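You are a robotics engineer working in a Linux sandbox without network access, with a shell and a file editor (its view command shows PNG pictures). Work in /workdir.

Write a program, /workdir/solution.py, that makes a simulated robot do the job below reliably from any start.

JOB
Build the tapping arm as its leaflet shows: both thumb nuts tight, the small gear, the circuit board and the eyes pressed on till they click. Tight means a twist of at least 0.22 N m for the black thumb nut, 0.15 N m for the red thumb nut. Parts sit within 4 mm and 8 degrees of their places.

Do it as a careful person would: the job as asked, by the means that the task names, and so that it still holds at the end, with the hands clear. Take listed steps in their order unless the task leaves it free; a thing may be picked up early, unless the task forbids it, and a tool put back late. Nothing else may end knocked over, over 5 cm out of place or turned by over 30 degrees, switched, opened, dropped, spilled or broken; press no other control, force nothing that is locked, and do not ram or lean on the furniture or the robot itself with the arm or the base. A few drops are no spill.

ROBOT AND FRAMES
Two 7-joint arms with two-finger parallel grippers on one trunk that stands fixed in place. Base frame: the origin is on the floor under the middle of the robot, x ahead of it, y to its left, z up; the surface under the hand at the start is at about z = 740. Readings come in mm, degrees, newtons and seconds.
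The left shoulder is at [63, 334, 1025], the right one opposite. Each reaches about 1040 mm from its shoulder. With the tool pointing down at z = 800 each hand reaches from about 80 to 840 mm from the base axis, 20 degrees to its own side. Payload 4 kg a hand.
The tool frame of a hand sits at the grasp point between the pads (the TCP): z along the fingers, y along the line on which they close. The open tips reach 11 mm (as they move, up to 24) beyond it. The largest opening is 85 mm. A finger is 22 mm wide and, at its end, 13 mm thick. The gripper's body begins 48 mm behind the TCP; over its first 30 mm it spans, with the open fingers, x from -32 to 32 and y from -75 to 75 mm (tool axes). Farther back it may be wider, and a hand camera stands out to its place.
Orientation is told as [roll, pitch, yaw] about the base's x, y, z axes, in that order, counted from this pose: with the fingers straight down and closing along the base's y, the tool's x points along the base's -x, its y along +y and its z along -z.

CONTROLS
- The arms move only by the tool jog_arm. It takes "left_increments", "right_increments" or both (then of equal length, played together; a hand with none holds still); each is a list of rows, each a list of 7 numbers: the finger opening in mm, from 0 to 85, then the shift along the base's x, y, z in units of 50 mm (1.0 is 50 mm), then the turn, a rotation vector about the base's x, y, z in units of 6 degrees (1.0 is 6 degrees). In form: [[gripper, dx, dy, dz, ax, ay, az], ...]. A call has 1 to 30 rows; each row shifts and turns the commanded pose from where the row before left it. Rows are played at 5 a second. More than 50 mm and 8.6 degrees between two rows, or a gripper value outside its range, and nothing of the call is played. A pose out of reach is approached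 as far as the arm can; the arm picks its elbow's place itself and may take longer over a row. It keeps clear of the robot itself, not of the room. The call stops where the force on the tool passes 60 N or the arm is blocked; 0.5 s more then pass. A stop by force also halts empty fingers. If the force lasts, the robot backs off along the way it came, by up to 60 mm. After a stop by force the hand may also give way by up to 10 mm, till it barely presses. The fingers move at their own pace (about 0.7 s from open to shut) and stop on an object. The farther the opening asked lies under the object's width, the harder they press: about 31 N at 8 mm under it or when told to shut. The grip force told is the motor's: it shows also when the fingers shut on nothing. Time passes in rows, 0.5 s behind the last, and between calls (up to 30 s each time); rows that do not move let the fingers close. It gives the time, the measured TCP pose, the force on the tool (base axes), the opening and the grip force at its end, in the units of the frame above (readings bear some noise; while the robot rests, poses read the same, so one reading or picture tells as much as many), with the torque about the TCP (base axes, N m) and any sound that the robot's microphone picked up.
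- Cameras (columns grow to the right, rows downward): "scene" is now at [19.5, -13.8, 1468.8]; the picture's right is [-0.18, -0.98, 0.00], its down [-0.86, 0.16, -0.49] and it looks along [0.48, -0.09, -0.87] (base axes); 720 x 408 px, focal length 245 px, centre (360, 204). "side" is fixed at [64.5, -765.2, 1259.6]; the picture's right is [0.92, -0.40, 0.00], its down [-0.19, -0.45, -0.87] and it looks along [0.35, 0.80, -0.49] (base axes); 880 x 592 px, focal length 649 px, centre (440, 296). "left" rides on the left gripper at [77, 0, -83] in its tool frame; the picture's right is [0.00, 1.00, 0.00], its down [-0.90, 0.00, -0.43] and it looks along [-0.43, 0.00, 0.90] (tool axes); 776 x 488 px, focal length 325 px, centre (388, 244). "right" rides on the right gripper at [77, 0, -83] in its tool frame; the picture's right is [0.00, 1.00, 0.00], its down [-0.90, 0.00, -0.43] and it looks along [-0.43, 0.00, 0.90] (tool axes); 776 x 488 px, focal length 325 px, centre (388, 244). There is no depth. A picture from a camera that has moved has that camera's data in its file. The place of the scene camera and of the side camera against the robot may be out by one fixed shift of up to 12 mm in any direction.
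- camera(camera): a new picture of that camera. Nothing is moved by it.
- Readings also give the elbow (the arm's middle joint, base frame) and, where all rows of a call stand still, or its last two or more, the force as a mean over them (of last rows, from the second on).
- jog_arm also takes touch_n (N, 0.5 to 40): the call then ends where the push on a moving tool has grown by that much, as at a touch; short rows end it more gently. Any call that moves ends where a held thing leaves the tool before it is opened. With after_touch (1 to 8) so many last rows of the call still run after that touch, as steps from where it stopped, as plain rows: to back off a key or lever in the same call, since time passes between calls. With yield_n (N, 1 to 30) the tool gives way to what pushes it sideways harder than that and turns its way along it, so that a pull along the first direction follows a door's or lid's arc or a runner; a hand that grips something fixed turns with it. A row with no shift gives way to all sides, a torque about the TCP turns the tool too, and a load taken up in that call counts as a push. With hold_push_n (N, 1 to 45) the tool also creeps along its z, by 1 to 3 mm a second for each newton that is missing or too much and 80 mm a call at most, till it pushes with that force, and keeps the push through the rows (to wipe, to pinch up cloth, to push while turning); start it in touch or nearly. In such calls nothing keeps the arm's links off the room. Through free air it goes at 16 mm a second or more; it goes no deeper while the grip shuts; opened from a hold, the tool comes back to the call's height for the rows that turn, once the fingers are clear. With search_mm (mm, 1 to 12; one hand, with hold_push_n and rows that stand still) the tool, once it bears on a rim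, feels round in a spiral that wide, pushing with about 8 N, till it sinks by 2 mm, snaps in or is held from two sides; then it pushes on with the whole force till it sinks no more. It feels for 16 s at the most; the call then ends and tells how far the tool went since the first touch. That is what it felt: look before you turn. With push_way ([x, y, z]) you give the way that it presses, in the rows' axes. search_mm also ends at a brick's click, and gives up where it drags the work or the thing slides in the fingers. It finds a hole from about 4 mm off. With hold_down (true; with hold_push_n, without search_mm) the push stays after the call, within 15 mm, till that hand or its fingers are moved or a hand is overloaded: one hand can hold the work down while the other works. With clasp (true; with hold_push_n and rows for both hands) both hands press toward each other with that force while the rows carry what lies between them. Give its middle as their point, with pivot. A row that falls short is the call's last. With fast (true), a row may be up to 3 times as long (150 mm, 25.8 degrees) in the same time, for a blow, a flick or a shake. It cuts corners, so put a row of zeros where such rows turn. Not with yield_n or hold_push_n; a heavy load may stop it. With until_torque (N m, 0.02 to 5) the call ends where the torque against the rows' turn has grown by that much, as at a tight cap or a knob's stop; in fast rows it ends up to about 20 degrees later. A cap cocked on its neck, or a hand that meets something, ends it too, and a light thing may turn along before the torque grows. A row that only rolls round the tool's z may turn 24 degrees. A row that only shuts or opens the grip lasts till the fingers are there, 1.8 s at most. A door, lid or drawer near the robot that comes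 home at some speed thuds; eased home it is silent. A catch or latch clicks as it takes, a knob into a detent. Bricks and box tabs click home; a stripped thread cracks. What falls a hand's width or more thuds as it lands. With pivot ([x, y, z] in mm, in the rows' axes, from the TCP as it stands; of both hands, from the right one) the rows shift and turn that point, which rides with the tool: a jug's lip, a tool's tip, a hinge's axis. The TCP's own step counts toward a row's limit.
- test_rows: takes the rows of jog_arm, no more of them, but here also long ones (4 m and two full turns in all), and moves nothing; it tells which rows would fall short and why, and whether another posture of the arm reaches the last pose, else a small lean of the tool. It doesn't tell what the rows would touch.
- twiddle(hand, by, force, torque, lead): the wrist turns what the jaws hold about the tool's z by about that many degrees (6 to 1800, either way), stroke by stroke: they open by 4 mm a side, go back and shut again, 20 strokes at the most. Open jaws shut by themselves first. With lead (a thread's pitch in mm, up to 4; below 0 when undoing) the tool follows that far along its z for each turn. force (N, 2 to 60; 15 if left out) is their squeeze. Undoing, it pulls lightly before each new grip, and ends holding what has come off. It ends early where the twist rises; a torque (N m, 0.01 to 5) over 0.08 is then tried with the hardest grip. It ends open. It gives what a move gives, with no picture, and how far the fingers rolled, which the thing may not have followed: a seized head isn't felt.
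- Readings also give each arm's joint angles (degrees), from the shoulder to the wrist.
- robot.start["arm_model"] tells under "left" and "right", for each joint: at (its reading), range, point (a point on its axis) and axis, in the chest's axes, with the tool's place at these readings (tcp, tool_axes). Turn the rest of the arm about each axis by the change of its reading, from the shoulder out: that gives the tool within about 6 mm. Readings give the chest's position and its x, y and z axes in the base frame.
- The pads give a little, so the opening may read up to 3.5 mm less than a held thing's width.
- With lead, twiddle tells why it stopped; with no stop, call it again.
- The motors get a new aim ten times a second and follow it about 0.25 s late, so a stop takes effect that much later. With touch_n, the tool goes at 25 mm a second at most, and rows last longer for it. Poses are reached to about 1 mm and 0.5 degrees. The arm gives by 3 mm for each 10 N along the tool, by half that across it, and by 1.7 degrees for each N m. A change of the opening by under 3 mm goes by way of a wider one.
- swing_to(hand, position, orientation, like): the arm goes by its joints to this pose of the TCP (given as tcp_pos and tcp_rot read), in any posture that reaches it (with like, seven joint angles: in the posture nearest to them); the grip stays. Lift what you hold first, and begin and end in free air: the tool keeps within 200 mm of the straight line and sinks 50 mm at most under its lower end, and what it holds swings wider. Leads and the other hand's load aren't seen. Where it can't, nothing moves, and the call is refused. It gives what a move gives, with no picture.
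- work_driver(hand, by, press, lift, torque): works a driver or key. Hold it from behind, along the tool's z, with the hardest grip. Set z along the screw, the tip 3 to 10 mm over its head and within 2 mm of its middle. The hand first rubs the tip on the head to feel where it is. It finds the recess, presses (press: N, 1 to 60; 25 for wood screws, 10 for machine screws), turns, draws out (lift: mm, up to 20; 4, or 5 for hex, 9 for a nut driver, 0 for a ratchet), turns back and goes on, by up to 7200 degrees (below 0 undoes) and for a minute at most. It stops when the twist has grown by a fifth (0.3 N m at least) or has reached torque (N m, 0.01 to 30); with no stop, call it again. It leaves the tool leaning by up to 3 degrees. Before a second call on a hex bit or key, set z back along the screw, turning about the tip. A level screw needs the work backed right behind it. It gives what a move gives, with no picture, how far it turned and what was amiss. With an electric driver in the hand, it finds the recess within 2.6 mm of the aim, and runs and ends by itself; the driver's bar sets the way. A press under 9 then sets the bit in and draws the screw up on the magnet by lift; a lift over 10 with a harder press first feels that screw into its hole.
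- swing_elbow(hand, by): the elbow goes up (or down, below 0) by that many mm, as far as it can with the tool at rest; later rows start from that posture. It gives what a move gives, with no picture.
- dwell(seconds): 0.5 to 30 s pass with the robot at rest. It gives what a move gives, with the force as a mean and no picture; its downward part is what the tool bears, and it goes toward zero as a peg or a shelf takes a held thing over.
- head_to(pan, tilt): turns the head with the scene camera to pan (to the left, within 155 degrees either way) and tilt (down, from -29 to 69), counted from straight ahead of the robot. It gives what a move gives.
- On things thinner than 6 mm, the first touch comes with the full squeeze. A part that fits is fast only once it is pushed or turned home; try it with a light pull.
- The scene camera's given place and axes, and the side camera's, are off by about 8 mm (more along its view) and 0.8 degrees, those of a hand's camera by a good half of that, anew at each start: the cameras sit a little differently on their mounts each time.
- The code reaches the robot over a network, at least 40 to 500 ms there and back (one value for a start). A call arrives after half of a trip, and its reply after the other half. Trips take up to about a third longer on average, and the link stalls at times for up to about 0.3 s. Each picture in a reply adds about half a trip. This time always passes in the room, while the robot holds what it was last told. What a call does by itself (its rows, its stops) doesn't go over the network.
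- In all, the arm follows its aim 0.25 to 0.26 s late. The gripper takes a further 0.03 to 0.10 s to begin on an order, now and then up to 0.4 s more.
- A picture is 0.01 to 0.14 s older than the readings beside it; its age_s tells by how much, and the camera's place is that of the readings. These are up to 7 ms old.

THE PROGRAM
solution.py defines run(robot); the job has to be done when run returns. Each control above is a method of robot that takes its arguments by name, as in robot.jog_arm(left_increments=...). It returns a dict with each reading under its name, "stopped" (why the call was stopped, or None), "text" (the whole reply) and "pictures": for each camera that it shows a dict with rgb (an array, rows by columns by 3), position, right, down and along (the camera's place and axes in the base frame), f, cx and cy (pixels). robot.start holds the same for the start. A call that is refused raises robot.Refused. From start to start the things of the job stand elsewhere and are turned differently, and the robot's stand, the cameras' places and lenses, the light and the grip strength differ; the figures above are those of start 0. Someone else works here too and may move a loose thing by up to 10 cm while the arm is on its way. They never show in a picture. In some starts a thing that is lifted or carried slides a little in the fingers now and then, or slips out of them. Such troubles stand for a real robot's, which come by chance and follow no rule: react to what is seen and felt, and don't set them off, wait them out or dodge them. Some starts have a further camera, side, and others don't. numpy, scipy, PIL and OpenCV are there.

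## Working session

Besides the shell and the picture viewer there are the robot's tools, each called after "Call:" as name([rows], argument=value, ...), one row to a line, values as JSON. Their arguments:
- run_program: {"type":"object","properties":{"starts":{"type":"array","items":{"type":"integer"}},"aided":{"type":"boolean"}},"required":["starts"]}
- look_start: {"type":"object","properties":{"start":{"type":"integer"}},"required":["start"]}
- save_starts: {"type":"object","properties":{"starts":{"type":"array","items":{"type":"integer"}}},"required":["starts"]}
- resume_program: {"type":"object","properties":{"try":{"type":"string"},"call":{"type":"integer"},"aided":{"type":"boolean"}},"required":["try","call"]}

Start 0 reads:
clock: 0.0
left_tcp_pos: [508.7, 366.4, 1073.2]
left_tcp_rot: [0.0, -0.1, 0.0]
left_ft_force: [-0.3, -0.1, 0.6]
left_torque: [0.01, -0.04, 0.02]
left_width: 85.4
left_finger_force: 0.0
left_joint angles: [36.0, 28.5, 67.8, 79.6, -26.2, 88.8, -150.4]
left_elbow: [231.3, 214.2, 1393.2]
right_tcp_pos: [452.0, -84.3, 1096.7]
right_tcp_rot: [0.0, 0.0, 0.0]
right_ft_force: [-0.1, 0.9, -1.5]
right_torque: [0.03, -0.01, -0.02]
right_width: 85.3
right_finger_force: 0.0
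right_joint angles: [20.5, 21.9, -18.0, 71.0, 6.6, 88.1, 142.4]
right_elbow: [205.8, -281.4, 1418.7]
chest position: [0.1, -0.3, 1024.8]
chest axes: [[1.0, 0.0, 0.0], [0.0, 1.0, 0.0], [0.0, 0.0, 1.0]]
head pan, tilt: [-10.3, 60.8]
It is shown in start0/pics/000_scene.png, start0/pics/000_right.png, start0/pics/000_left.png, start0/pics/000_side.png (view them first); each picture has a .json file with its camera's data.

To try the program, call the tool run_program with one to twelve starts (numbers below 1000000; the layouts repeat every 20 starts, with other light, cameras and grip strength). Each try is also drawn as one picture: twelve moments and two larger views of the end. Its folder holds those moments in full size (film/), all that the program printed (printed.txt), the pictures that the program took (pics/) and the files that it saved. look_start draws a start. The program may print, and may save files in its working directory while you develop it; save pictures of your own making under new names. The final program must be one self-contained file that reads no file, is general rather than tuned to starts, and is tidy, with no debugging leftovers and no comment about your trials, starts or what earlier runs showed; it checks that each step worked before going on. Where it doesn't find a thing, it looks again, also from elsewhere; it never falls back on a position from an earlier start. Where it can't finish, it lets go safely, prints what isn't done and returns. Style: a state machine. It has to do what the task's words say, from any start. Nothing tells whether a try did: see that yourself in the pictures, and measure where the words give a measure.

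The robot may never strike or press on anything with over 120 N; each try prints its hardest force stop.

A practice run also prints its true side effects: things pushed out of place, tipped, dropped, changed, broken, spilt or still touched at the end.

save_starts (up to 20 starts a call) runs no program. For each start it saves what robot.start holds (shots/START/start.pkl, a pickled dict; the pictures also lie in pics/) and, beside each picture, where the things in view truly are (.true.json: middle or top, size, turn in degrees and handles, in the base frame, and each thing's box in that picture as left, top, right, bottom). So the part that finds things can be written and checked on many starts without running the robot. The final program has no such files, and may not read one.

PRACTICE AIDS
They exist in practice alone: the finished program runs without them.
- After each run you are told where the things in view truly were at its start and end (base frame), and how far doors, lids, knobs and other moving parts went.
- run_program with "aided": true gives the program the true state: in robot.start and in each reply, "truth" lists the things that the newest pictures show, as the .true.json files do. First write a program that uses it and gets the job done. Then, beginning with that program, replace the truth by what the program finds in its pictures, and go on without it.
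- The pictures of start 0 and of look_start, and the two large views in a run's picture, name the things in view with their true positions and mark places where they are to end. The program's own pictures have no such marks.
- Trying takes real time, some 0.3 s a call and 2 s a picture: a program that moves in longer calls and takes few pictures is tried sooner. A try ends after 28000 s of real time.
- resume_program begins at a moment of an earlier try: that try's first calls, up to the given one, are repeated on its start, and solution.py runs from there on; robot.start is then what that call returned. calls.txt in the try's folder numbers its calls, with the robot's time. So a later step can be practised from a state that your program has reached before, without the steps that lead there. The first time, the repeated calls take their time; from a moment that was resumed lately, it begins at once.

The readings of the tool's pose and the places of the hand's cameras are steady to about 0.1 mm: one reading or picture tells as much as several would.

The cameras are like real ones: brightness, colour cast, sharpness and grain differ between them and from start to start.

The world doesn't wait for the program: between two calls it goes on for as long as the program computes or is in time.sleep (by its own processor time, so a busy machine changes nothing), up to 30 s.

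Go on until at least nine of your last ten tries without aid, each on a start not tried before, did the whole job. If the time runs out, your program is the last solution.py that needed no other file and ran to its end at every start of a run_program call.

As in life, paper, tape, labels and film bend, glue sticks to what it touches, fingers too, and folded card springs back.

```bash
cd /workdir; ls -laR . | head -50; cat start0/pics/*.json | head -150; nproc; free -g; python3 -V
```

```text
.:
total 16
drwxr-xr-x  4 agent agent 4096 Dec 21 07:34 .
drwxr-xr-x 22 root  root  4096 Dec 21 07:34 ..
drwxr-xr-x  2 agent agent 4096 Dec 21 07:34 pics
drwxr-xr-x  3 agent agent 4096 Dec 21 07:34 start0

./pics:
total 8
drwxr-xr-x 2 agent agent 4096 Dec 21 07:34 .
drwxr-xr-x 4 agent agent 4096 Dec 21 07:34 ..

./start0:
total 12
drwxr-xr-x 3 agent agent 4096 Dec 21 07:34 .
drwxr-xr-x 4 agent agent 4096 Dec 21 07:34 ..
drwxr-xr-x 2 agent agent 4096 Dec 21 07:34 pics

./start0/pics:
total 1980
drwxr-xr-x 2 agent agent   4096 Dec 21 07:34 .
drwxr-xr-x 3 agent agent   4096 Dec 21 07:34 ..
-rw-r--r-- 1 agent agent    194 Jan  1  1970 000_left.json
-rw-r--r-- 1 agent agent 427249 Jan  1  1970 000_left.png
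-rw-r--r-- 1 agent agent    191 Jan  1  1970 000_right.json
-rw-r--r-- 1 agent agent 455995 Jan  1  1970 000_right.png
-rw-r--r-- 1 agent agent    196 Jan  1  1970 000_scene.json
-rw-r--r-- 1 agent agent 380684 Jan  1  1970 000_scene.png
-rw-r--r-- 1 agent agent    196 Jan  1  1970 000_side.json
-rw-r--r-- 1 agent agent 731968 Jan  1  1970 000_side.png
{"position": [432.0, 367.4, 1156.0], "right": [0.0018, 1.0, -0.0002], "down": [0.9021, -0.0015, 0.4314], "along": [0.4314, -0.001, -0.9021], "f": 324.9, "cx": 388.0, "cy": 244.0, "age_s": 0.035}{"position": [374.9, -84.4, 1180.0], "right": [0.0011, 1.0, -0.0009], "down": [0.9028, -0.0006, 0.43], "along": [0.43, -0.0012, -0.9028], "f": 324.9, "cx": 388.0, "cy": 244.0, "age_s": 0.046}{"position": [19.5, -13.8, 1468.8], "right": [-0.1795, -0.9838, 0.0], "down": [-0.8587, 0.1567, -0.4879], "along": [0.4799, -0.0876, -0.8729], "f": 244.8, "cx": 360.0, "cy": 204.0, "age_s": 0.042}{"position": [64.5, -765.2, 1259.6], "right": [0.9176, -0.3975, 0.0], "down": [-0.1935, -0.4466, -0.8735], "along": [0.3472, 0.8016, -0.4867], "f": 648.6, "cx": 440.0, "cy": 296.0, "age_s": 0.044}2
               total        used        free      shared  buff/cache   available
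Mem:               3           0           3           0           0           3
Swap:              0           0           0
Python 3.13.15
```

View /workdir/start0/pics/000_scene.png

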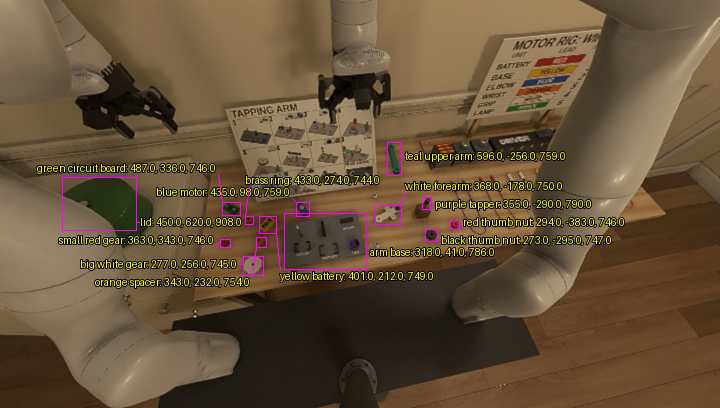

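View /workdir/start0/pics/000_right.png

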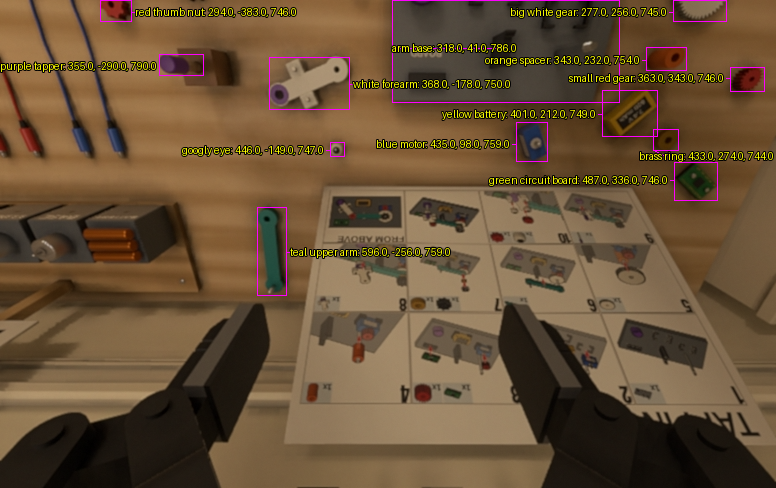

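View /workdir/start0/pics/000_left.png

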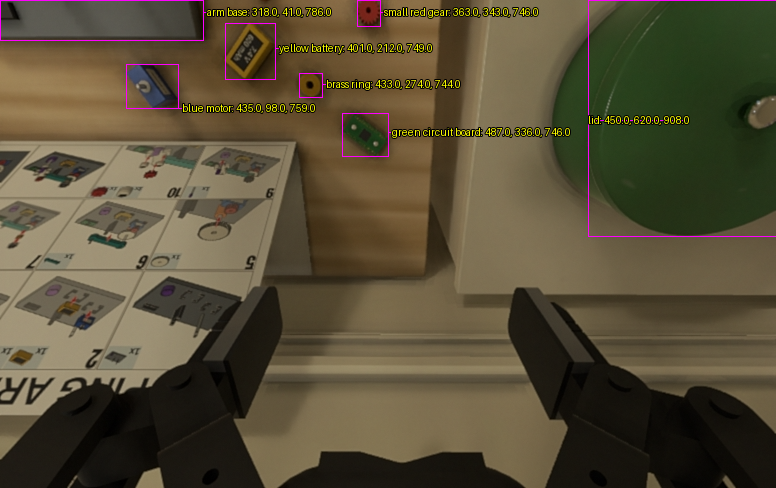

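View /workdir/start0/pics/000_side.png

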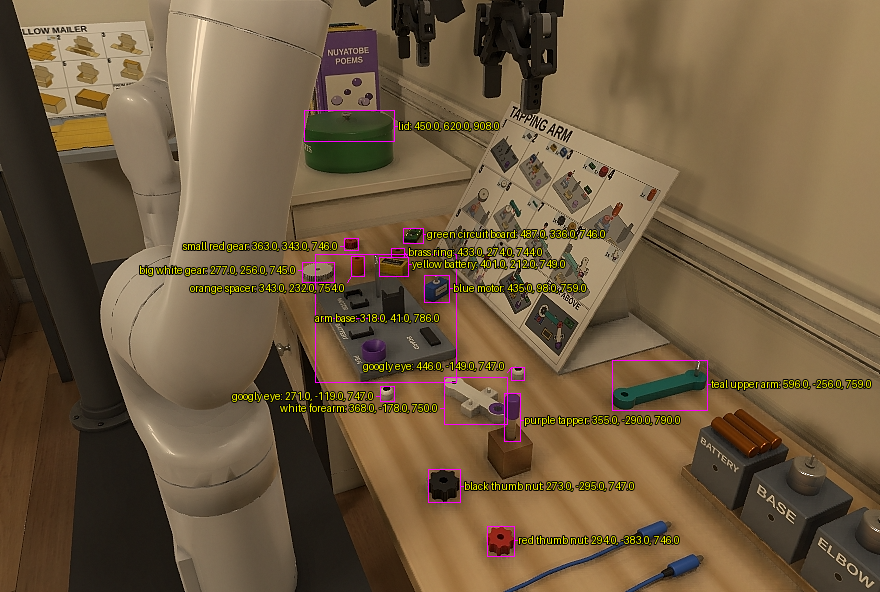

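Call:
save_starts(starts=[0,1,2,3,4,5,6,7,8,9,10,11,12,13,14,15,16,17,18,19])

```text
shots/0: start.pkl, pics/000_scene.true.json, pics/000_right.true.json, pics/000_left.true.json, pics/000_side.true.json
shots/1: start.pkl, pics/000_scene.true.json, pics/000_right.true.json, pics/000_left.true.json, pics/000_side.true.json
shots/2: start.pkl, pics/000_scene.true.json, pics/000_right.true.json, pics/000_left.true.json, pics/000_side.true.json
shots/3: start.pkl, pics/000_scene.true.json, pics/000_right.true.json, pics/000_left.true.json, pics/000_side.true.json
shots/4: start.pkl, pics/000_scene.true.json, pics/000_right.true.json, pics/000_left.true.json, pics/000_side.true.json
shots/5: start.pkl, pics/000_scene.true.json, pics/000_right.true.json, pics/000_left.true.json, pics/000_side.true.json
shots/6: start.pkl, pics/000_scene.true.json, pics/000_right.true.json, pics/000_left.true.json, pics/000_side.true.json
shots/7: start.pkl, pics/000_scene.true.json, pics/000_right.true.json, pics/000_left.true.json, pics/000_side.true.json
shots/8: start.pkl, pics/000_scene.true.json, pics/000_right.true.json, pics/000_left.true.json, pics/000_side.true.json
shots/9: start.pkl, pics/000_scene.true.json, pics/000_right.true.json, pics/000_left.true.json, pics/000_side.true.json
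shots/10: start.pkl, pics/000_scene.true.json, pics/000_right.true.json, pics/000_left.true.json, pics/000_side.true.json
shots/11: start.pkl, pics/000_scene.true.json, pics/000_right.true.json, pics/000_left.true.json, pics/000_side.true.json
shots/12: start.pkl, pics/000_scene.true.json, pics/000_right.true.json, pics/000_left.true.json, pics/000_side.true.json
shots/13: start.pkl, pics/000_scene.true.json, pics/000_right.true.json, pics/000_left.true.json, pics/000_side.true.json
shots/14: start.pkl, pics/000_scene.true.json, pics/000_right.true.json, pics/000_left.true.json, pics/000_side.true.json
shots/15: start.pkl, pics/000_scene.true.json, pics/000_right.true.json, pics/000_left.true.json, pics/000_side.true.json
shots/16: start.pkl, pics/000_scene.true.json, pics/000_right.true.json, pics/000_left.true.json, pics/000_side.true.json
shots/17: start.pkl, pics/000_scene.true.json, pics/000_right.true.json, pics/000_left.true.json, pics/000_side.true.json
shots/18: start.pkl, pics/000_scene.true.json, pics/000_right.true.json, pics/000_left.true.json, pics/000_side.true.json
shots/19: start.pkl, pics/000_scene.true.json, pics/000_right.true.json, pics/000_left.true.json, pics/000_side.true.json
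```

Call:
look_start(start=1)

```text
clock: 0.0
left_tcp_pos: [495.1, 224.2, 1050.4]
left_tcp_rot: [0.0, 0.0, 0.0]
left_ft_force: [0.1, -0.1, 0.0]
left_torque: [-0.03, -0.01, 0.02]
left_width: 85.1
left_finger_force: 0.0
left_joint angles: [-15.9, 25.7, -46.1, 80.8, 18.4, 81.2, 149.9]
left_elbow: [229.5, 388.0, 1407.6]
right_tcp_pos: [439.6, -134.7, 1072.5]
right_tcp_rot: [0.0, 0.0, 0.0]
right_ft_force: [-0.5, 0.3, 0.1]
right_torque: [-0.02, -0.01, 0.02]
right_width: 85.2
right_finger_force: 0.0
right_joint angles: [-0.9, 20.6, -40.7, 81.6, 13.4, 82.7, 140.3]
right_elbow: [204.1, -338.3, 1415.6]
chest position: [-0.1, -0.0, 1025.0]
chest axes: [[1.0, 0.0, 0.0], [0.0, 1.0, 0.0], [0.0, 0.0, 1.0]]
head pan, tilt: [3.8, 55.9]
pictures: runs/002_start1/pics/000_scene.png, runs/002_start1/pics/000_right.png, runs/002_start1/pics/000_left.png, runs/002_start1/pics/000_side.png
```

```bash
cd /workdir; cat shots/0/pics/000_side.true.json; echo; python3 -c "
import pickle
d=pickle.load(open('shots/0/start.pkl','rb'))
for k,v in d.items():
    if k=='pictures':
        for c,p in v.items(): print(c,{a:(b.shape if a=='rgb' else b) for a,b in p.items()})
    else: print(k,repr(v))
"; pip list 2>/dev/null
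```

```text
{"time_s": 0.0, "things": [{"name": "arm base", "centre": [318.0, 41.0, 786.0], "size": [240.0, 140.0, 92.0], "yaw": -90.0, "tilt": 0, "foot_top_z": [740.0, 831.0], "box": [315, 254, 456, 382]}, {"name": "blue motor", "centre": [435.0, 98.0, 759.0], "size": [40.0, 20.0, 39.0], "yaw": 27.0, "tilt": 0, "foot_top_z": [740.0, 779.0], "box": [424, 275, 449, 302]}, {"name": "yellow battery", "centre": [401.0, 212.0, 749.0], "size": [48.0, 26.0, 19.0], "yaw": -44.0, "tilt": 0, "foot_top_z": [740.0, 759.0], "box": [379, 257, 408, 276]}, {"name": "orange spacer", "centre": [343.0, 232.0, 754.0], "size": [21.0, 21.0, 29.0], "yaw": -46.0, "tilt": 0, "foot_top_z": [740.0, 769.0], "box": [351, 256, 364, 276]}, {"name": "big white gear", "centre": [277.0, 256.0, 745.0], "size": [51.0, 51.0, 10.0], "yaw": -91.0, "tilt": 0, "foot_top_z": [740.0, 750.0], "box": [302, 262, 334, 282]}, {"name": "teal upper arm", "centre": [596.0, -256.0, 759.0], "size": [138.0, 28.0, 38.0], "yaw": -3.0, "tilt": 0, "foot_top_z": [740.0, 778.0], "box": [612, 360, 707, 410]}, {"name": "brass ring", "centre": [433.0, 274.0, 744.0], "size": [24.0, 24.0, 9.0], "yaw": -157.0, "tilt": 0, "foot_top_z": [740.0, 749.0], "box": [391, 248, 404, 257]}, {"name": "white forearm", "centre": [368.0, -178.0, 750.0], "size": [100.0, 52.0, 20.0], "yaw": -69.0, "tilt": 0, "foot_top_z": [740.0, 760.0], "box": [444, 377, 507, 424]}, {"name": "purple tapper", "centre": [355.0, -290.0, 790.0], "size": [16.0, 16.0, 90.0], "yaw": -90.0, "tilt": 0, "foot_top_z": [745.0, 835.0], "box": [504, 393, 520, 441]}, {"name": "small red gear", "centre": [363.0, 343.0, 746.0], "size": [21.0, 21.0, 13.0], "yaw": 51.0, "tilt": 0, "foot_top_z": [740.0, 753.0], "box": [344, 238, 358, 250]}, {"name": "green circuit board", "centre": [487.0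, 336.0, 746.0], "size": [50.0, 26.0, 12.0], "yaw": -126.0, "tilt": 0, "foot_top_z": [740.0, 752.0], "box": [403, 228, 423, 243]}, {"name": "black thumb nut", "centre": [273.0, -295.0, 747.0], "size": [34.0, 34.0, 14.0], "yaw": 57.0, "tilt": 0, "foot_top_z": [740.0, 754.0], "box": [428, 469, 460, 502]}, {"name": "red thumb nut", "centre": [294.0, -383.0, 746.0], "size": [26.0, 26.0, 12.0], "yaw": 86.0, "tilt": 0, "foot_top_z": [740.0, 752.0], "box": [487, 526, 514, 556]}, {"name": "googly eye", "centre": [446.0, -149.0, 747.0], "size": [17.0, 17.0, 14.0], "yaw": 105.0, "tilt": 0, "foot_top_z": [740.0, 754.0], "box": [511, 367, 524, 380]}, {"name": "googly eye", "centre": [271.0, -119.0, 747.0], "size": [17.0, 17.0, 14.0], "yaw": -23.0, "tilt": 0, "foot_top_z": [740.0, 754.0], "box": [380, 386, 394, 401]}, {"name": "lid", "centre": [450.0, 620.0, 908.0], "size": [202.0, 202.0, 34.0], "yaw": -95.0, "tilt": 0, "foot_top_z": [891.0, 925.0], "handles": [[450.0, 620.0, 920.0]], "box": [304, 110, 394, 141]}]}
stopped None
text 'clock: 0.0\nleft_tcp_pos: [508.7, 366.4, 1073.2]\nleft_tcp_rot: [0.0, -0.1, 0.0]\nleft_ft_force: [-0.3, -0.1, 0.6]\nleft_torque: [0.01, -0.04, 0.02]\nleft_width: 85.4\nleft_finger_force: 0.0\nleft_joint angles: [36.0, 28.5, 67.8, 79.6, -26.2, 88.8, -150.4]\nleft_elbow: [231.3, 214.2, 1393.2]\nright_tcp_pos: [452.0, -84.3, 1096.7]\nright_tcp_rot: [0.0, 0.0, 0.0]\nright_ft_force: [-0.1, 0.9, -1.5]\nright_torque: [0.03, -0.01, -0.02]\nright_width: 85.3\nright_finger_force: 0.0\nright_joint angles: [20.5, 21.9, -18.0, 71.0, 6.6, 88.1, 142.4]\nright_elbow: [205.8, -281.4, 1418.7]\nchest position: [0.1, -0.3, 1024.8]\nchest axes: [[1.0, 0.0, 0.0], [0.0, 1.0, 0.0], [0.0, 0.0, 1.0]]\nhead pan, tilt: [-10.3, 60.8]'
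clock 0.0
left_tcp_pos [508.7, 366.4, 1073.2]
left_tcp_rot [0.0, -0.1, 0.0]
left_ft_force [-0.3, -0.1, 0.6]
left_torque [0.01, -0.04, 0.02]
left_width 85.4
left_finger_force 0.0
left_joint angles [36.0, 28.5, 67.8, 79.6, -26.2, 88.8, -150.4]
left_elbow [231.3, 214.2, 1393.2]
right_tcp_pos [452.0, -84.3, 1096.7]
right_tcp_rot [0.0, 0.0, 0.0]
right_ft_force [-0.1, 0.9, -1.5]
right_torque [0.03, -0.01, -0.02]
right_width 85.3
right_finger_force 0.0
right_joint angles [20.5, 21.9, -18.0, 71.0, 6.6, 88.1, 142.4]
right_elbow [205.8, -281.4, 1418.7]
chest position [0.1, -0.3, 1024.8]
chest axes [[1.0, 0.0, 0.0], [0.0, 1.0, 0.0], [0.0, 0.0, 1.0]]
head pan, tilt [-10.3, 60.8]
scene {'position': array([  19.5,  -13.8, 1468.8]), 'right': array([-0.1795, -0.9838,  0.    ]), 'down': array([-0.8587,  0.1567, -0.4879]), 'along': array([ 0.4799, -0.0876, -0.8729]), 'f': 244.8, 'cx': 360.0, 'cy': 204.0, 'age_s': 0.042, 'rgb': (408, 720, 3)}
right {'position': array([ 374.9,  -84.4, 1180. ]), 'right': array([ 1.1e-03,  1.0e+00, -9.0e-04]), 'down': array([ 9.028e-01, -6.000e-04,  4.300e-01]), 'along': array([ 0.43  , -0.0012, -0.9028]), 'f': 324.9, 'cx': 388.0, 'cy': 244.0, 'age_s': 0.046, 'rgb': (488, 776, 3)}
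left {'position': array([ 432. ,  367.4, 1156. ]), 'right': array([ 1.8e-03,  1.0e+00, -2.0e-04]), 'down': array([ 0.9021, -0.0015,  0.4314]), 'along': array([ 0.4314, -0.001 , -0.9021]), 'f': 324.9, 'cx': 388.0, 'cy': 244.0, 'age_s': 0.035, 'rgb': (488, 776, 3)}
side {'position': array([  64.5, -765.2, 1259.6]), 'right': array([ 0.9176, -0.3975,  0.    ]), 'down': array([-0.1935, -0.4466, -0.8735]), 'along': array([ 0.3472,  0.8016, -0.4867]), 'f': 648.6, 'cx': 440.0, 'cy': 296.0, 'age_s': 0.044, 'rgb': (592, 880, 3)}
arm_model {'left': {'at': [36.01, 28.48, 67.75, 79.64, -26.21, 88.8, -150.37], 'range': [[-175.0, 175.0], [-126.0, 126.0], [-175.0, 175.0], [2.0, 145.0], [-175.0, 175.0], [-117.0, 117.0], [-175.0, 175.0]], 'point': [[60.0, 330.0, -128.4], [63.2, 334.3, 0.0], [148.1, 280.5, 184.9], [232.0, 216.5, 367.0], [416.0, 314.4, 360.1], [508.2, 366.6, 358.1], [508.5, 366.5, 190.6]], 'axis': [[0.0, 0.0, -1.0], [0.5879, 0.8089, 0.0], [0.3858, -0.2804, 0.8789], [-0.4355, 0.7845, 0.4414], [0.8694, 0.4937, -0.0195], [-0.4938, 0.8696, -0.0002], [0.0013, 0.0006, -1.0]], 'slides': [False, False, False, False, False, False, False], 'tcp': [508.7, 366.6, 48.6], 'tool_axes': [[-1.0, 0.0007, -0.0013], [0.0007, 1.0, 0.0006], [0.0013, 0.0006, -1.0]]}, 'right': {'at': [20.52, 21.86, -18.03, 71.05, 6.62, 88.08, 142.44], 'range': [[-175.0, 175.0], [-126.0, 126.0], [-175.0, 175.0], [2.0, 145.0], [-175.0, 175.0], [-117.0, 117.0], [-175.0, 175.0]], 'point': [[60.0, -330.0, -128.4], [61.9, -335.0, 0.0], [137.5, -313.5, 195.3], [207.0, -281.0, 391.2], [368.3, -149.0, 385.0], [452.1, -84.4, 381.4], [452.0, -84.2, 214.0]], 'axis': [[0.0, 0.0, 1.0], [-0.3506, 0.9365, 0.0], [-0.3487, -0.1305, -0.9281], [-0.6024, 0.7898, 0.1153], [-0.7923, -0.6092, 0.0335], [-0.6096, 0.7927, 0.0], [0.0, 0.0, 1.0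]], 'slides': [False, False, False, False, False, False, False], 'tcp': [452.0, -84.2, 71.9], 'tool_axes': [[-1.0, 0.0, 0.0], [0.0, 1.0, 0.0], [0.0, 0.0, -1.0]]}}
```

View /workdir/runs/002_start1/pics/000_scene.png

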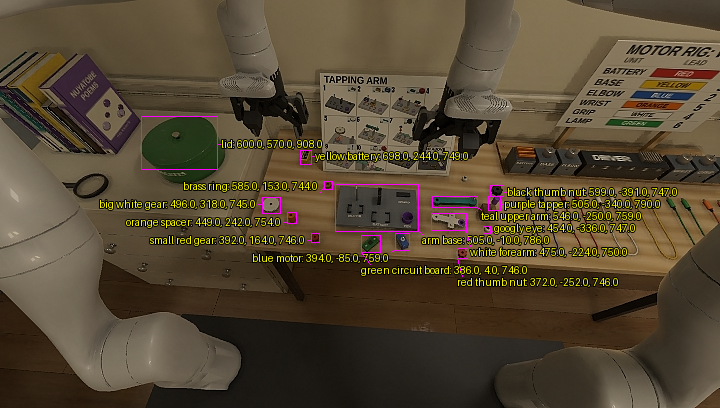

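View /workdir/runs/002_start1/pics/000_side.png

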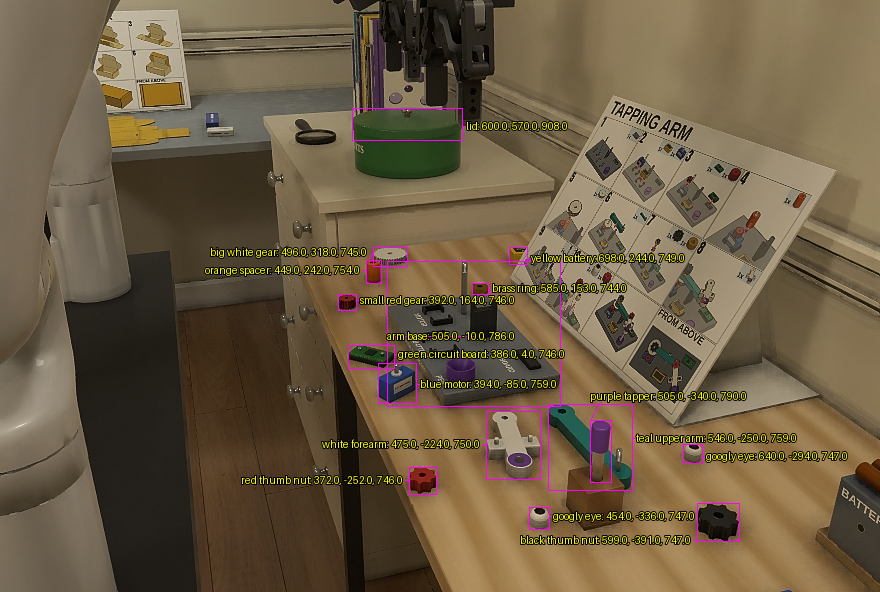

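```bash
cd /workdir; mkdir -p dev; cat > dev/tab.py <<'E'
import json,glob,pickle
for s in range(20):
    T={}
    for f in sorted(glob.glob(f'shots/{s}/pics/*.true.json')):
        for t in json.load(open(f))['things']:
            T[(t['name'],tuple(t['centre']))]=t
    d=pickle.load(open(f'shots/{s}/start.pkl','rb'))
    print('==',s,list(d['pictures']),d['left_tcp_pos'],d['right_tcp_pos'],d['head pan, tilt'],[ (c,p['f']) for c,p in d['pictures'].items()])
    print('  ','; '.join(f"{k[0].split()[-1] if 'gear' not in k[0] and 'nut' not in k[0] else k[0][:9]} {t['centre'][0]:.0f},{t['centre'][1]:.0f},{t['foot_top_z'][0]:.0f} y{t['yaw']:.0f}" for k,t in sorted(T.items())))
E
python3 dev/tab.py
```

```text
== 0 ['scene', 'right', 'left', 'side'] [508.7, 366.4, 1073.2] [452.0, -84.3, 1096.7] [-10.3, 60.8] [('scene', 244.8), ('right', 324.9), ('left', 324.9), ('side', 648.6)]
   base 318,41,740 y-90; big white 277,256,740 y-91; black thu 273,-295,740 y57; motor 435,98,740 y27; ring 433,274,740 y-157; eye 271,-119,740 y-23; eye 446,-149,740 y105; board 487,336,740 y-126; lid 450,620,891 y-95; spacer 343,232,740 y-46; tapper 355,-290,745 y-90; red thumb 294,-383,740 y86; small red 363,343,740 y51; arm 596,-256,740 y-3; forearm 368,-178,740 y-69; battery 401,212,740 y-44
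== 1 ['scene', 'right', 'left', 'side'] [495.1, 224.2, 1050.4] [439.6, -134.7, 1072.5] [3.8, 55.9] [('scene', 286.0), ('right', 324.9), ('left', 324.9), ('side', 813.3)]
   base 505,-10,740 y-90; big white 496,318,740 y76; black thu 599,-391,740 y114; motor 394,-85,740 y28; ring 585,153,740 y-167; eye 454,-336,740 y17; eye 640,-294,740 y-3; board 386,4,740 y-44; lid 600,570,891 y-95; spacer 449,242,740 y-123; tapper 505,-340,745 y-90; red thumb 372,-252,740 y1; small red 392,164,740 y78; arm 546,-250,740 y-88; forearm 475,-224,740 y-102; battery 698,244,740 y173
== 2 ['scene', 'right', 'left', 'side'] [482.8, 484.3, 1056.3] [375.9, 15.6, 1088.3] [-3.1, 59.4] [('scene', 302.2), ('right', 324.9), ('left', 324.9), ('side', 813.3)]
   base 391,31,740 y95; big white 682,364,740 y-93; black thu 526,-14,740 y94; motor 358,224,740 y-65; ring 453,237,740 y-32; eye 475,-401,740 y162; eye 525,-153,740 y97; board 523,197,740 y70; lid 550,620,891 y-95; spacer 460,310,740 y92; tapper 455,-290,745 y-90; red thumb 542,129,740 y178; small red 334,334,740 y-147; arm 551,-300,740 y-22; forearm 385,-218,740 y76; battery 399,316,740 y173
== 3 ['scene', 'right', 'left', 'side'] [519.6, 158.9, 1037.6] [502.2, -208.1, 1028.0] [-8.8, 61.8] [('scene', 258.4), ('right', 324.9), ('left', 324.9), ('side', 813.3)]
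   base 355,-110,740 y-90; big white 254,66,740 y90; black thu 350,-381,740 y9; motor 252,190,740 y-16; ring 439,129,740 y48; eye 410,-260,740 y67; eye 461,-217,740 y-12; board 360,106,740 y-100; leaflet 592,-110,740 y-90; spacer 254,237,740 y70; tapper 355,-440,745 y-90; red thumb 556,-379,740 y-53; small red 627,194,740 y-49; arm 414,-358,740 y-96; forearm 301,-293,740 y-177; battery 283,139,740 y4
== 4 ['scene', 'right', 'left', 'side'] [460.7, 288.4, 1090.8] [440.4, -132.0, 1063.8] [-6.4, 56.5] [('scene', 287.2), ('right', 324.9), ('left', 324.9), ('side', 684.4)]
   base 505,-10,740 y-90; big white 493,269,740 y-175; black thu 448,-212,740 y98; motor 610,45,740 y-151; ring 714,290,740 y-23; eye 416,-406,740 y105; eye 570,-377,740 y-6; board 424,302,740 y96; lid 600,570,891 y-95; spacer 482,164,740 y1; tapper 505,-340,745 y-90; red thumb 401,-331,740 y86; small red 541,163,740 y-66; arm 392,64,740 y96; forearm 539,-232,740 y58; battery 572,327,740 y-98
== 5 ['scene', 'right', 'left', 'side'] [448.2, 307.6, 1081.0] [441.3, -129.7, 1057.7] [6.6, 63.3] [('scene', 248.8), ('right', 324.9), ('left', 324.9), ('side', 769.5)]
   base 355,40,740 y-90; big white 497,377,740 y-99; black thu 230,-23,740 y-56; motor 354,293,740 y103; ring 414,224,740 y-26; eye 402,-147,740 y-32; eye 591,-264,740 y34; board 340,217,740 y14; leaflet 592,40,740 y-90; spacer 463,64,740 y126; tapper 355,-290,745 y-90; red thumb 303,-349,740 y116; small red 267,254,740 y-11; arm 440,-328,740 y-69; forearm 320,-201,740 y-5; battery 237,56,740 y-92
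== 6 ['scene', 'right', 'left', 'side'] [395.0, 235.1, 1105.5] [430.8, -160.7, 1083.2] [-14.2, 61.0] [('scene', 280.3), ('right', 324.9), ('left', 324.9), ('side', 793.5)]
   base 440,9,740 y-81; big white 307,159,740 y102; black thu 377,-229,740 y32; motor 662,283,740 y-72; ring 464,193,740 y-131; eye 304,-155,740 y49; eye 314,-327,740 y-98; board 376,294,740 y75; leaflet 642,-10,740 y-90; spacer 307,230,740 y169; tapper 405,-340,745 y-90; red thumb 386,-445,740 y-149; small red 377,212,740 y-100; arm 512,-351,740 y18; forearm 456,-209,740 y-79; battery 450,300,740 y152
== 7 ['scene', 'right', 'left', 'side'] [512.6, 179.8, 1020.5] [409.8, -208.2, 1086.2] [-17.7, 64.3] [('scene', 266.9), ('right', 324.9), ('left', 324.9), ('side', 703.9)]
   base 355,-60,740 y-90; big white 240,11,740 y-77; black thu 415,-451,740 y129; motor 308,265,740 y-25; ring 333,143,740 y8; eye 276,-219,740 y113; eye 434,-215,740 y-159; board 564,196,740 y11; leaflet 592,-60,740 y-90; spacer 245,-132,740 y136; tapper 355,-390,745 y-90; red thumb 377,-342,740 y158; small red 432,139,740 y-136; arm 447,-330,740 y-100; forearm 352,-252,740 y-94; battery 406,215,740 y-54
== 8 ['scene', 'right', 'left', 'side'] [477.5, 259.3, 1019.6] [529.9, -227.3, 983.7] [-23.0, 57.3] [('scene', 246.5), ('right', 324.9), ('left', 324.9), ('side', 813.3)]
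   base 418,-67,740 y-91; big white 404,213,740 y29; black thu 388,-546,740 y134; motor 289,22,740 y-14; ring 300,144,740 y-179; eye 338,-226,740 y105; eye 388,-363,740 y7; board 564,130,740 y7; leaflet 624,-116,740 y-92; spacer 469,106,740 y168; tapper 405,-440,745 y-90; red thumb 367,-285,740 y-42; small red 541,251,740 y88; arm 614,-387,740 y-10; forearm 461,-357,740 y-83; battery 539,196,740 y40
== 9 ['scene', 'right', 'left', 'side'] [474.0, 410.2, 1111.7] [374.1, -38.7, 1051.2] [-3.2, 57.6] [('scene', 326.7), ('right', 324.9), ('left', 324.9), ('side', 738.4)]
   base 497,57,740 y-90; big white 522,260,740 y11; black thu 469,-397,740 y-42; motor 599,344,740 y-148; ring 355,362,740 y-72; eye 521,-137,740 y139; eye 550,-293,740 y41; board 334,277,740 y53; lid 550,620,891 y-95; spacer 384,216,740 y29; tapper 455,-290,745 y-90; red thumb 480,-219,740 y-5; small red 415,278,740 y164; arm 646,-291,740 y99; forearm 375,-177,740 y81; battery 346,122,740 y-111
== 10 ['scene', 'right', 'left', 'side'] [507.0, 195.4, 1047.3] [429.7, -163.8, 1064.2] [-6.8, 58.4] [('scene', 272.0), ('right', 324.9), ('left', 324.9), ('side', 813.3)]
   base 425,-41,740 y-90; big white 447,169,740 y28; black thu 551,-147,740 y-65; motor 526,148,740 y96; ring 487,239,740 y137; eye 411,-266,740 y171; eye 640,-414,740 y-159; board 544,-26,740 y-178; lid 550,520,891 y-95; spacer 322,-48,740 y-83; tapper 455,-390,745 y-90; red thumb 352,-249,740 y-105; small red 617,270,740 y-135; arm 544,-280,740 y-92; forearm 469,-255,740 y89; battery 362,209,740 y-89
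== 11 ['scene', 'right', 'left', 'side'] [455.8, 295.5, 1026.4] [516.4, -168.7, 1031.1] [4.1, 63.6] [('scene', 295.7), ('right', 324.9), ('left', 324.9), ('side', 717.5)]
   base 383,18,740 y-87; big white 405,251,740 y-25; black thu 366,-352,740 y-17; motor 258,265,740 y-93; ring 283,189,740 y-180; eye 251,-264,740 y-106; eye 360,-220,740 y-77; board 599,315,740 y-90; leaflet 592,40,740 y-90; spacer 268,343,740 y-104; tapper 355,-290,745 y-90; red thumb 273,-342,740 y-178; small red 258,52,740 y148; arm 446,-233,740 y-95; forearm 254,-177,740 y115; battery 325,234,740 y174
== 12 ['scene', 'right', 'left', 'side'] [484.6, 245.5, 999.9] [480.2, -254.7, 1050.5] [-12.6, 63.6] [('scene', 273.7), ('right', 324.9), ('left', 324.9), ('side', 782.2)]
   base 485,-66,740 y-77; big white 535,148,740 y-60; black thu 401,-417,740 y-93; motor 504,247,740 y29; ring 398,253,740 y-177; eye 352,-45,740 y-60; eye 360,-266,740 y-7; board 422,174,740 y-104; lid 550,520,891 y-95; spacer 352,277,740 y162; tapper 455,-390,745 y-90; red thumb 542,-485,740 y-55; small red 339,14,740 y8; arm 623,-391,740 y14; forearm 447,-266,740 y-91; battery 341,176,740 y59
== 13 ['scene', 'right', 'left', 'side'] [468.6, 275.4, 1082.2] [512.0, -182.0, 1045.6] [-10.1, 55.3] [('scene', 259.5), ('right', 324.9), ('left', 324.9), ('side', 792.5)]
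   base 542,16,740 y-86; big white 490,273,740 y-110; black thu 469,-441,740 y-61; motor 430,191,740 y-93; ring 384,128,740 y52; eye 565,-180,740 y-7; eye 716,-281,740 y-36; board 408,46,740 y116; leaflet 742,-10,740 y-90; spacer 608,234,740 y-9; tapper 505,-340,745 y-90; red thumb 513,-283,740 y-168; small red 396,245,740 y126; arm 652,-350,740 y170; forearm 421,-203,740 y-108; battery 588,289,740 y108
== 14 ['scene', 'right', 'left', 'side'] [449.4, 437.2, 1041.7] [375.2, -27.4, 1098.0] [-1.5, 57.5] [('scene', 301.6), ('right', 324.9), ('left', 324.9), ('side', 783.0)]
   base 455,40,740 y-90; big white 435,225,740 y60; black thu 393,-226,740 y-80; motor 549,202,740 y-89; ring 465,313,740 y141; eye 364,-167,740 y-111; eye 380,-359,740 y55; board 331,210,740 y126; lid 550,620,891 y-95; spacer 716,336,740 y120; tapper 455,-290,745 y-90; red thumb 421,-130,740 y-42; small red 650,333,740 y-15; arm 636,-217,740 y170; forearm 482,-202,740 y-90; battery 385,322,740 y-15
== 15 ['scene', 'right', 'left', 'side'] [505.4, 199.4, 1012.5] [516.8, -167.6, 1033.7] [-2.5, 48.3] [('scene', 243.2), ('right', 324.9), ('left', 324.9), ('side', 813.3)]
   base 677,-16,740 y-103; big white 767,168,740 y-113; black thu 645,-364,740 y107; motor 662,170,740 y24; ring 704,258,740 y-143; eye 693,-456,740 y-1; eye 730,-434,740 y125; board 623,281,740 y2; spacer 594,340,740 y-6; tapper 705,-340,745 y-90; red thumb 749,-344,740 y-19; small red 806,58,740 y-31; arm 873,-292,740 y-159; forearm 678,-250,740 y-92; battery 847,273,740 y-109
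== 16 ['scene', 'right', 'left', 'side'] [487.9, 333.2, 1048.2] [452.3, -83.4, 1057.7] [4.3, 58.1] [('scene', 319.6), ('right', 324.9), ('left', 324.9), ('side', 813.3)]
   base 433,54,740 y103; big white 467,274,740 y-167; black thu 376,-310,740 y-128; motor 331,302,740 y-45; ring 359,245,740 y-70; eye 368,-161,740 y29; eye 462,-231,740 y-107; board 570,299,740 y139; lid 550,620,891 y-95; spacer 405,240,740 y131; tapper 455,-290,745 y-90; red thumb 396,-204,740 y-8; small red 558,82,740 y-100; arm 586,-291,740 y-156; forearm 509,-149,740 y135; battery 463,349,740 y-44
== 17 ['scene', 'right', 'left', 'side'] [424.9, 175.6, 1082.6] [420.1, -187.0, 1079.1] [-6.9, 59.5] [('scene', 276.6), ('right', 324.9), ('left', 324.9), ('side', 813.3)]
   base 412,-36,740 y-91; big white 459,146,740 y-53; black thu 291,-213,740 y-125; motor 438,328,740 y7; ring 488,255,740 y95; eye 371,-420,740 y25; eye 480,-427,740 y147; board 580,269,740 y106; leaflet 623,3,740 y-91; spacer 271,-81,740 y179; tapper 405,-340,745 y-90; red thumb 433,-201,740 y167; small red 433,272,740 y169; arm 538,-325,740 y-33; forearm 361,-253,740 y-86; battery 368,147,740 y-106
== 18 ['scene', 'right', 'left', 'side'] [516.5, 355.6, 1008.9] [454.0, -72.7, 1024.9] [0.9, 58.3] [('scene', 326.0), ('right', 324.9), ('left', 324.9), ('side', 813.3)]
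   base 471,64,740 y-105; big white 450,243,740 y179; black thu 330,47,740 y130; motor 357,367,740 y68; ring 651,361,740 y-17; eye 474,-381,740 y-175; eye 534,-328,740 y-115; board 535,275,740 y86; lid 550,620,891 y-95; spacer 575,343,740 y69; tapper 455,-290,745 y-90; red thumb 354,-176,740 y104; small red 659,296,740 y103; arm 543,-192,740 y-84; forearm 451,-202,740 y-146; battery 433,361,740 y-2
== 19 ['scene', 'right', 'left', 'side'] [431.6, 158.2, 1097.2] [415.8, -196.7, 1103.5] [-11.3, 63.7] [('scene', 253.6), ('right', 324.9), ('left', 324.9), ('side', 813.3)]
   base 454,-43,740 y-86; big white 603,210,740 y174; black thu 381,-221,740 y140; motor 439,250,740 y15; ring 400,164,740 y64; eye 325,-267,740 y-40; eye 560,-260,740 y-101; board 449,144,740 y-89; leaflet 689,-61,740 y-91; spacer 348,13,740 y-95; tapper 455,-390,745 y-90; red thumb 459,-230,740 y-2; small red 517,256,740 y-123; arm 594,-385,740 y-137; forearm 430,-297,740 y13; battery 507,189,740 y126
```

```bash
cd /workdir; cat shots/3/pics/000_scene.true.json | python3 -m json.tool | grep -A22 leaflet; python3 -c "
from PIL import Image
import pickle
ims=[]
for s in range(20):
    d=pickle.load(open(f'shots/{s}/start.pkl','rb'))
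    ims.append(Image.fromarray(d['pictures']['side']['rgb']).resize((440,296)))
W=Image.new('RGB',(440*4,296*5))
for i,m in enumerate(ims): W.paste(m,((i%4)*440,(i//4)*296))
W.save('dev/all_side.png')
"
```

```text
            "name": "leaflet",
            "centre": [
                592.0,
                -110.0,
                873.0
            ],
            "size": [
                420.0,
                193.0,
                265.0
            ],
            "yaw": -90.0,
            "tilt": 0,
            "foot_top_z": [
                740.0,
                1005.0
            ],
            "box": [
                283,
                77,
                433,
                186
            ]
```

View /workdir/dev/all_side.png

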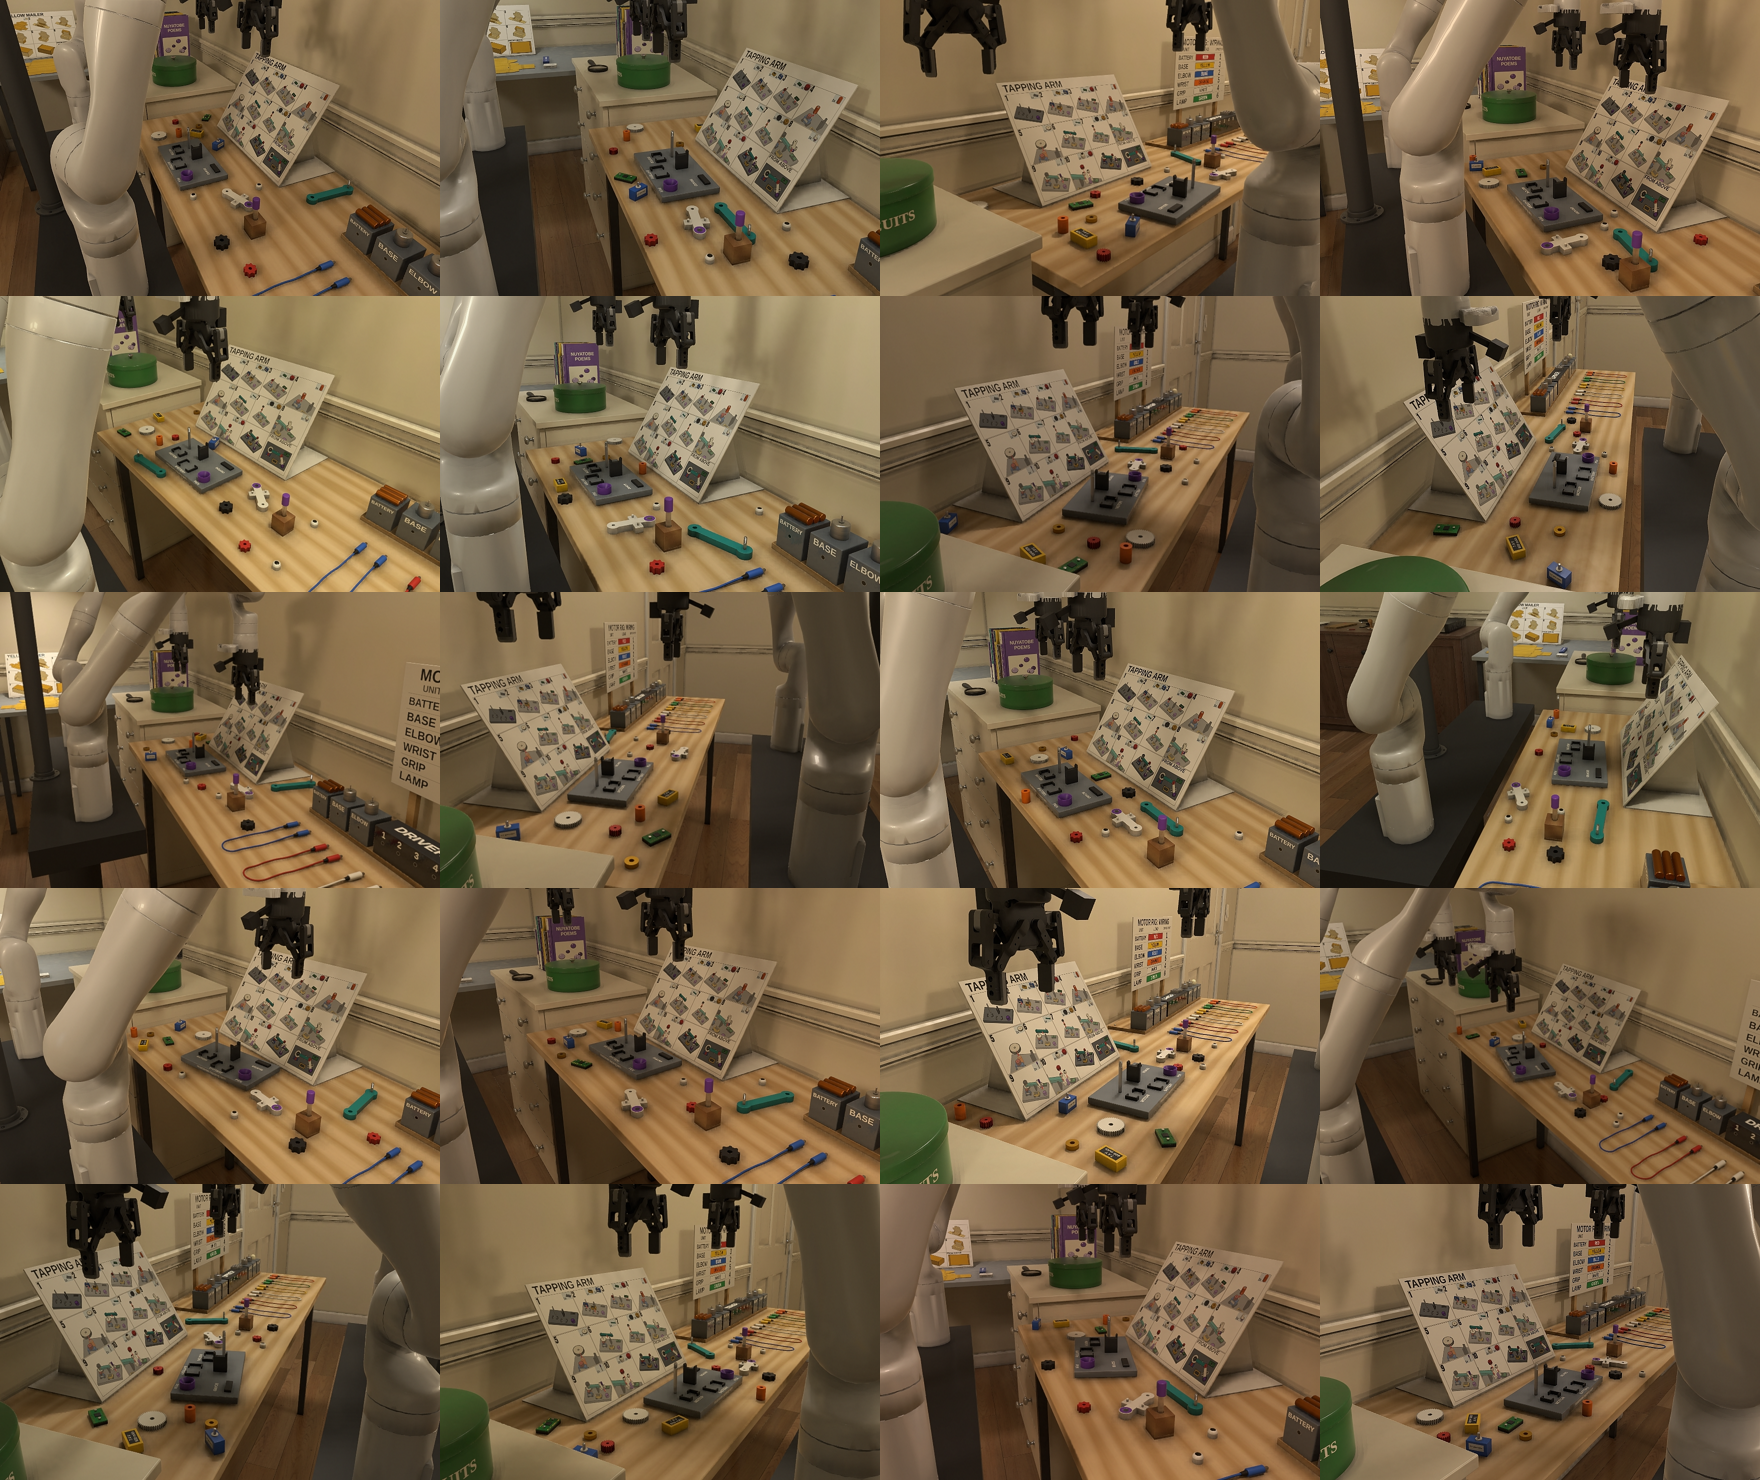

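```bash
cd /workdir; cat > dev/lib0.py <<'E'
import numpy as np, pickle, json
from scipy.spatial.transform import Rotation as Rot
R0=np.diag([-1.,1,-1])
def rpy(r): return Rot.from_euler('xyz',r,degrees=True).as_matrix()
class Bot:
    def __init__(s,robot):
        s.r=robot; s.last=robot.start; s.g={'left':85,'right':85}; s.n=0
    def pose(s,h): return np.array(s.last[h+'_tcp_pos']), rpy(s.last[h+'_tcp_rot'])
    def go(s,h,p,r=None,g=None,step=45,ang=8,**kw):
        p0,M0=s.pose(h)
        M=M0 if r is None else (rpy(r) if np.ndim(r)==1 else r)
        if g is not None: s.g[h]=g
        d=np.array(p,float)-p0; w=Rot.from_matrix(M@M0.T).as_rotvec(degrees=True)
        n=max(1,int(np.ceil(max(np.linalg.norm(d)/step,np.linalg.norm(w)/ang))))
        row=[s.g[h]]+list(d/n/50)+list(w/n/6)
        while n>0:
            k=min(n,30); n-=k
            s.last=s.r.jog_arm(**{h+'_increments':[row]*k},**kw)
            if s.last['stopped']: print('STOP',s.last['stopped']); break
        return s.last
    def pic(s,c,name):
        r=s.r.camera(camera=c); p=r['pictures'][c]
        pickle.dump(dict(pic=p,read={k:v for k,v in r.items() if k!='pictures'}),open(name+'.pkl','wb'))
        return r
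E
cat dev/lib0.py > solution.py; cat >> solution.py <<'E'
def run(robot):
    b=Bot(robot)
    print(json.dumps(robot.start.get('truth'))[:3000])
    b.go('left',[400,330,1040])
    h='right'
    b.go(h,[400,-110,1030])
    print(b.last['text'], list(b.last), list(b.last['pictures']))
    M=rpy([0,-36,0]); T=M@R0
    off=T@np.array([77,0,-83.]); al=T@np.array([-0.43,0,0.9])
    k=0
    for (x,z) in [(600,940),(562,865),(524,800)]:
        for y in ([-10,-110,-210] if k%2==0 else [-210,-110,-10]):
            tgt=np.array([x,y,z]); cam=tgt-al*160
            if z<820: cam=cam+[0,0,25]
            b.go(h,cam-off,M)
            b.pic(h,f'leaf_{k}_{y}')
        k+=1
    print(b.last['text'])
    b.go(h,[400,-110,950],[0,0,0])
    b.pic(h,'base_a')
    b.go(h,[370,-110,880],[0,0,0])
    b.pic(h,'base_b')
    b.go(h,[300,-110,900],[0,25,0])
    b.pic(h,'base_c')
    print(b.last['text'])
E
```

```text
(no output)
```

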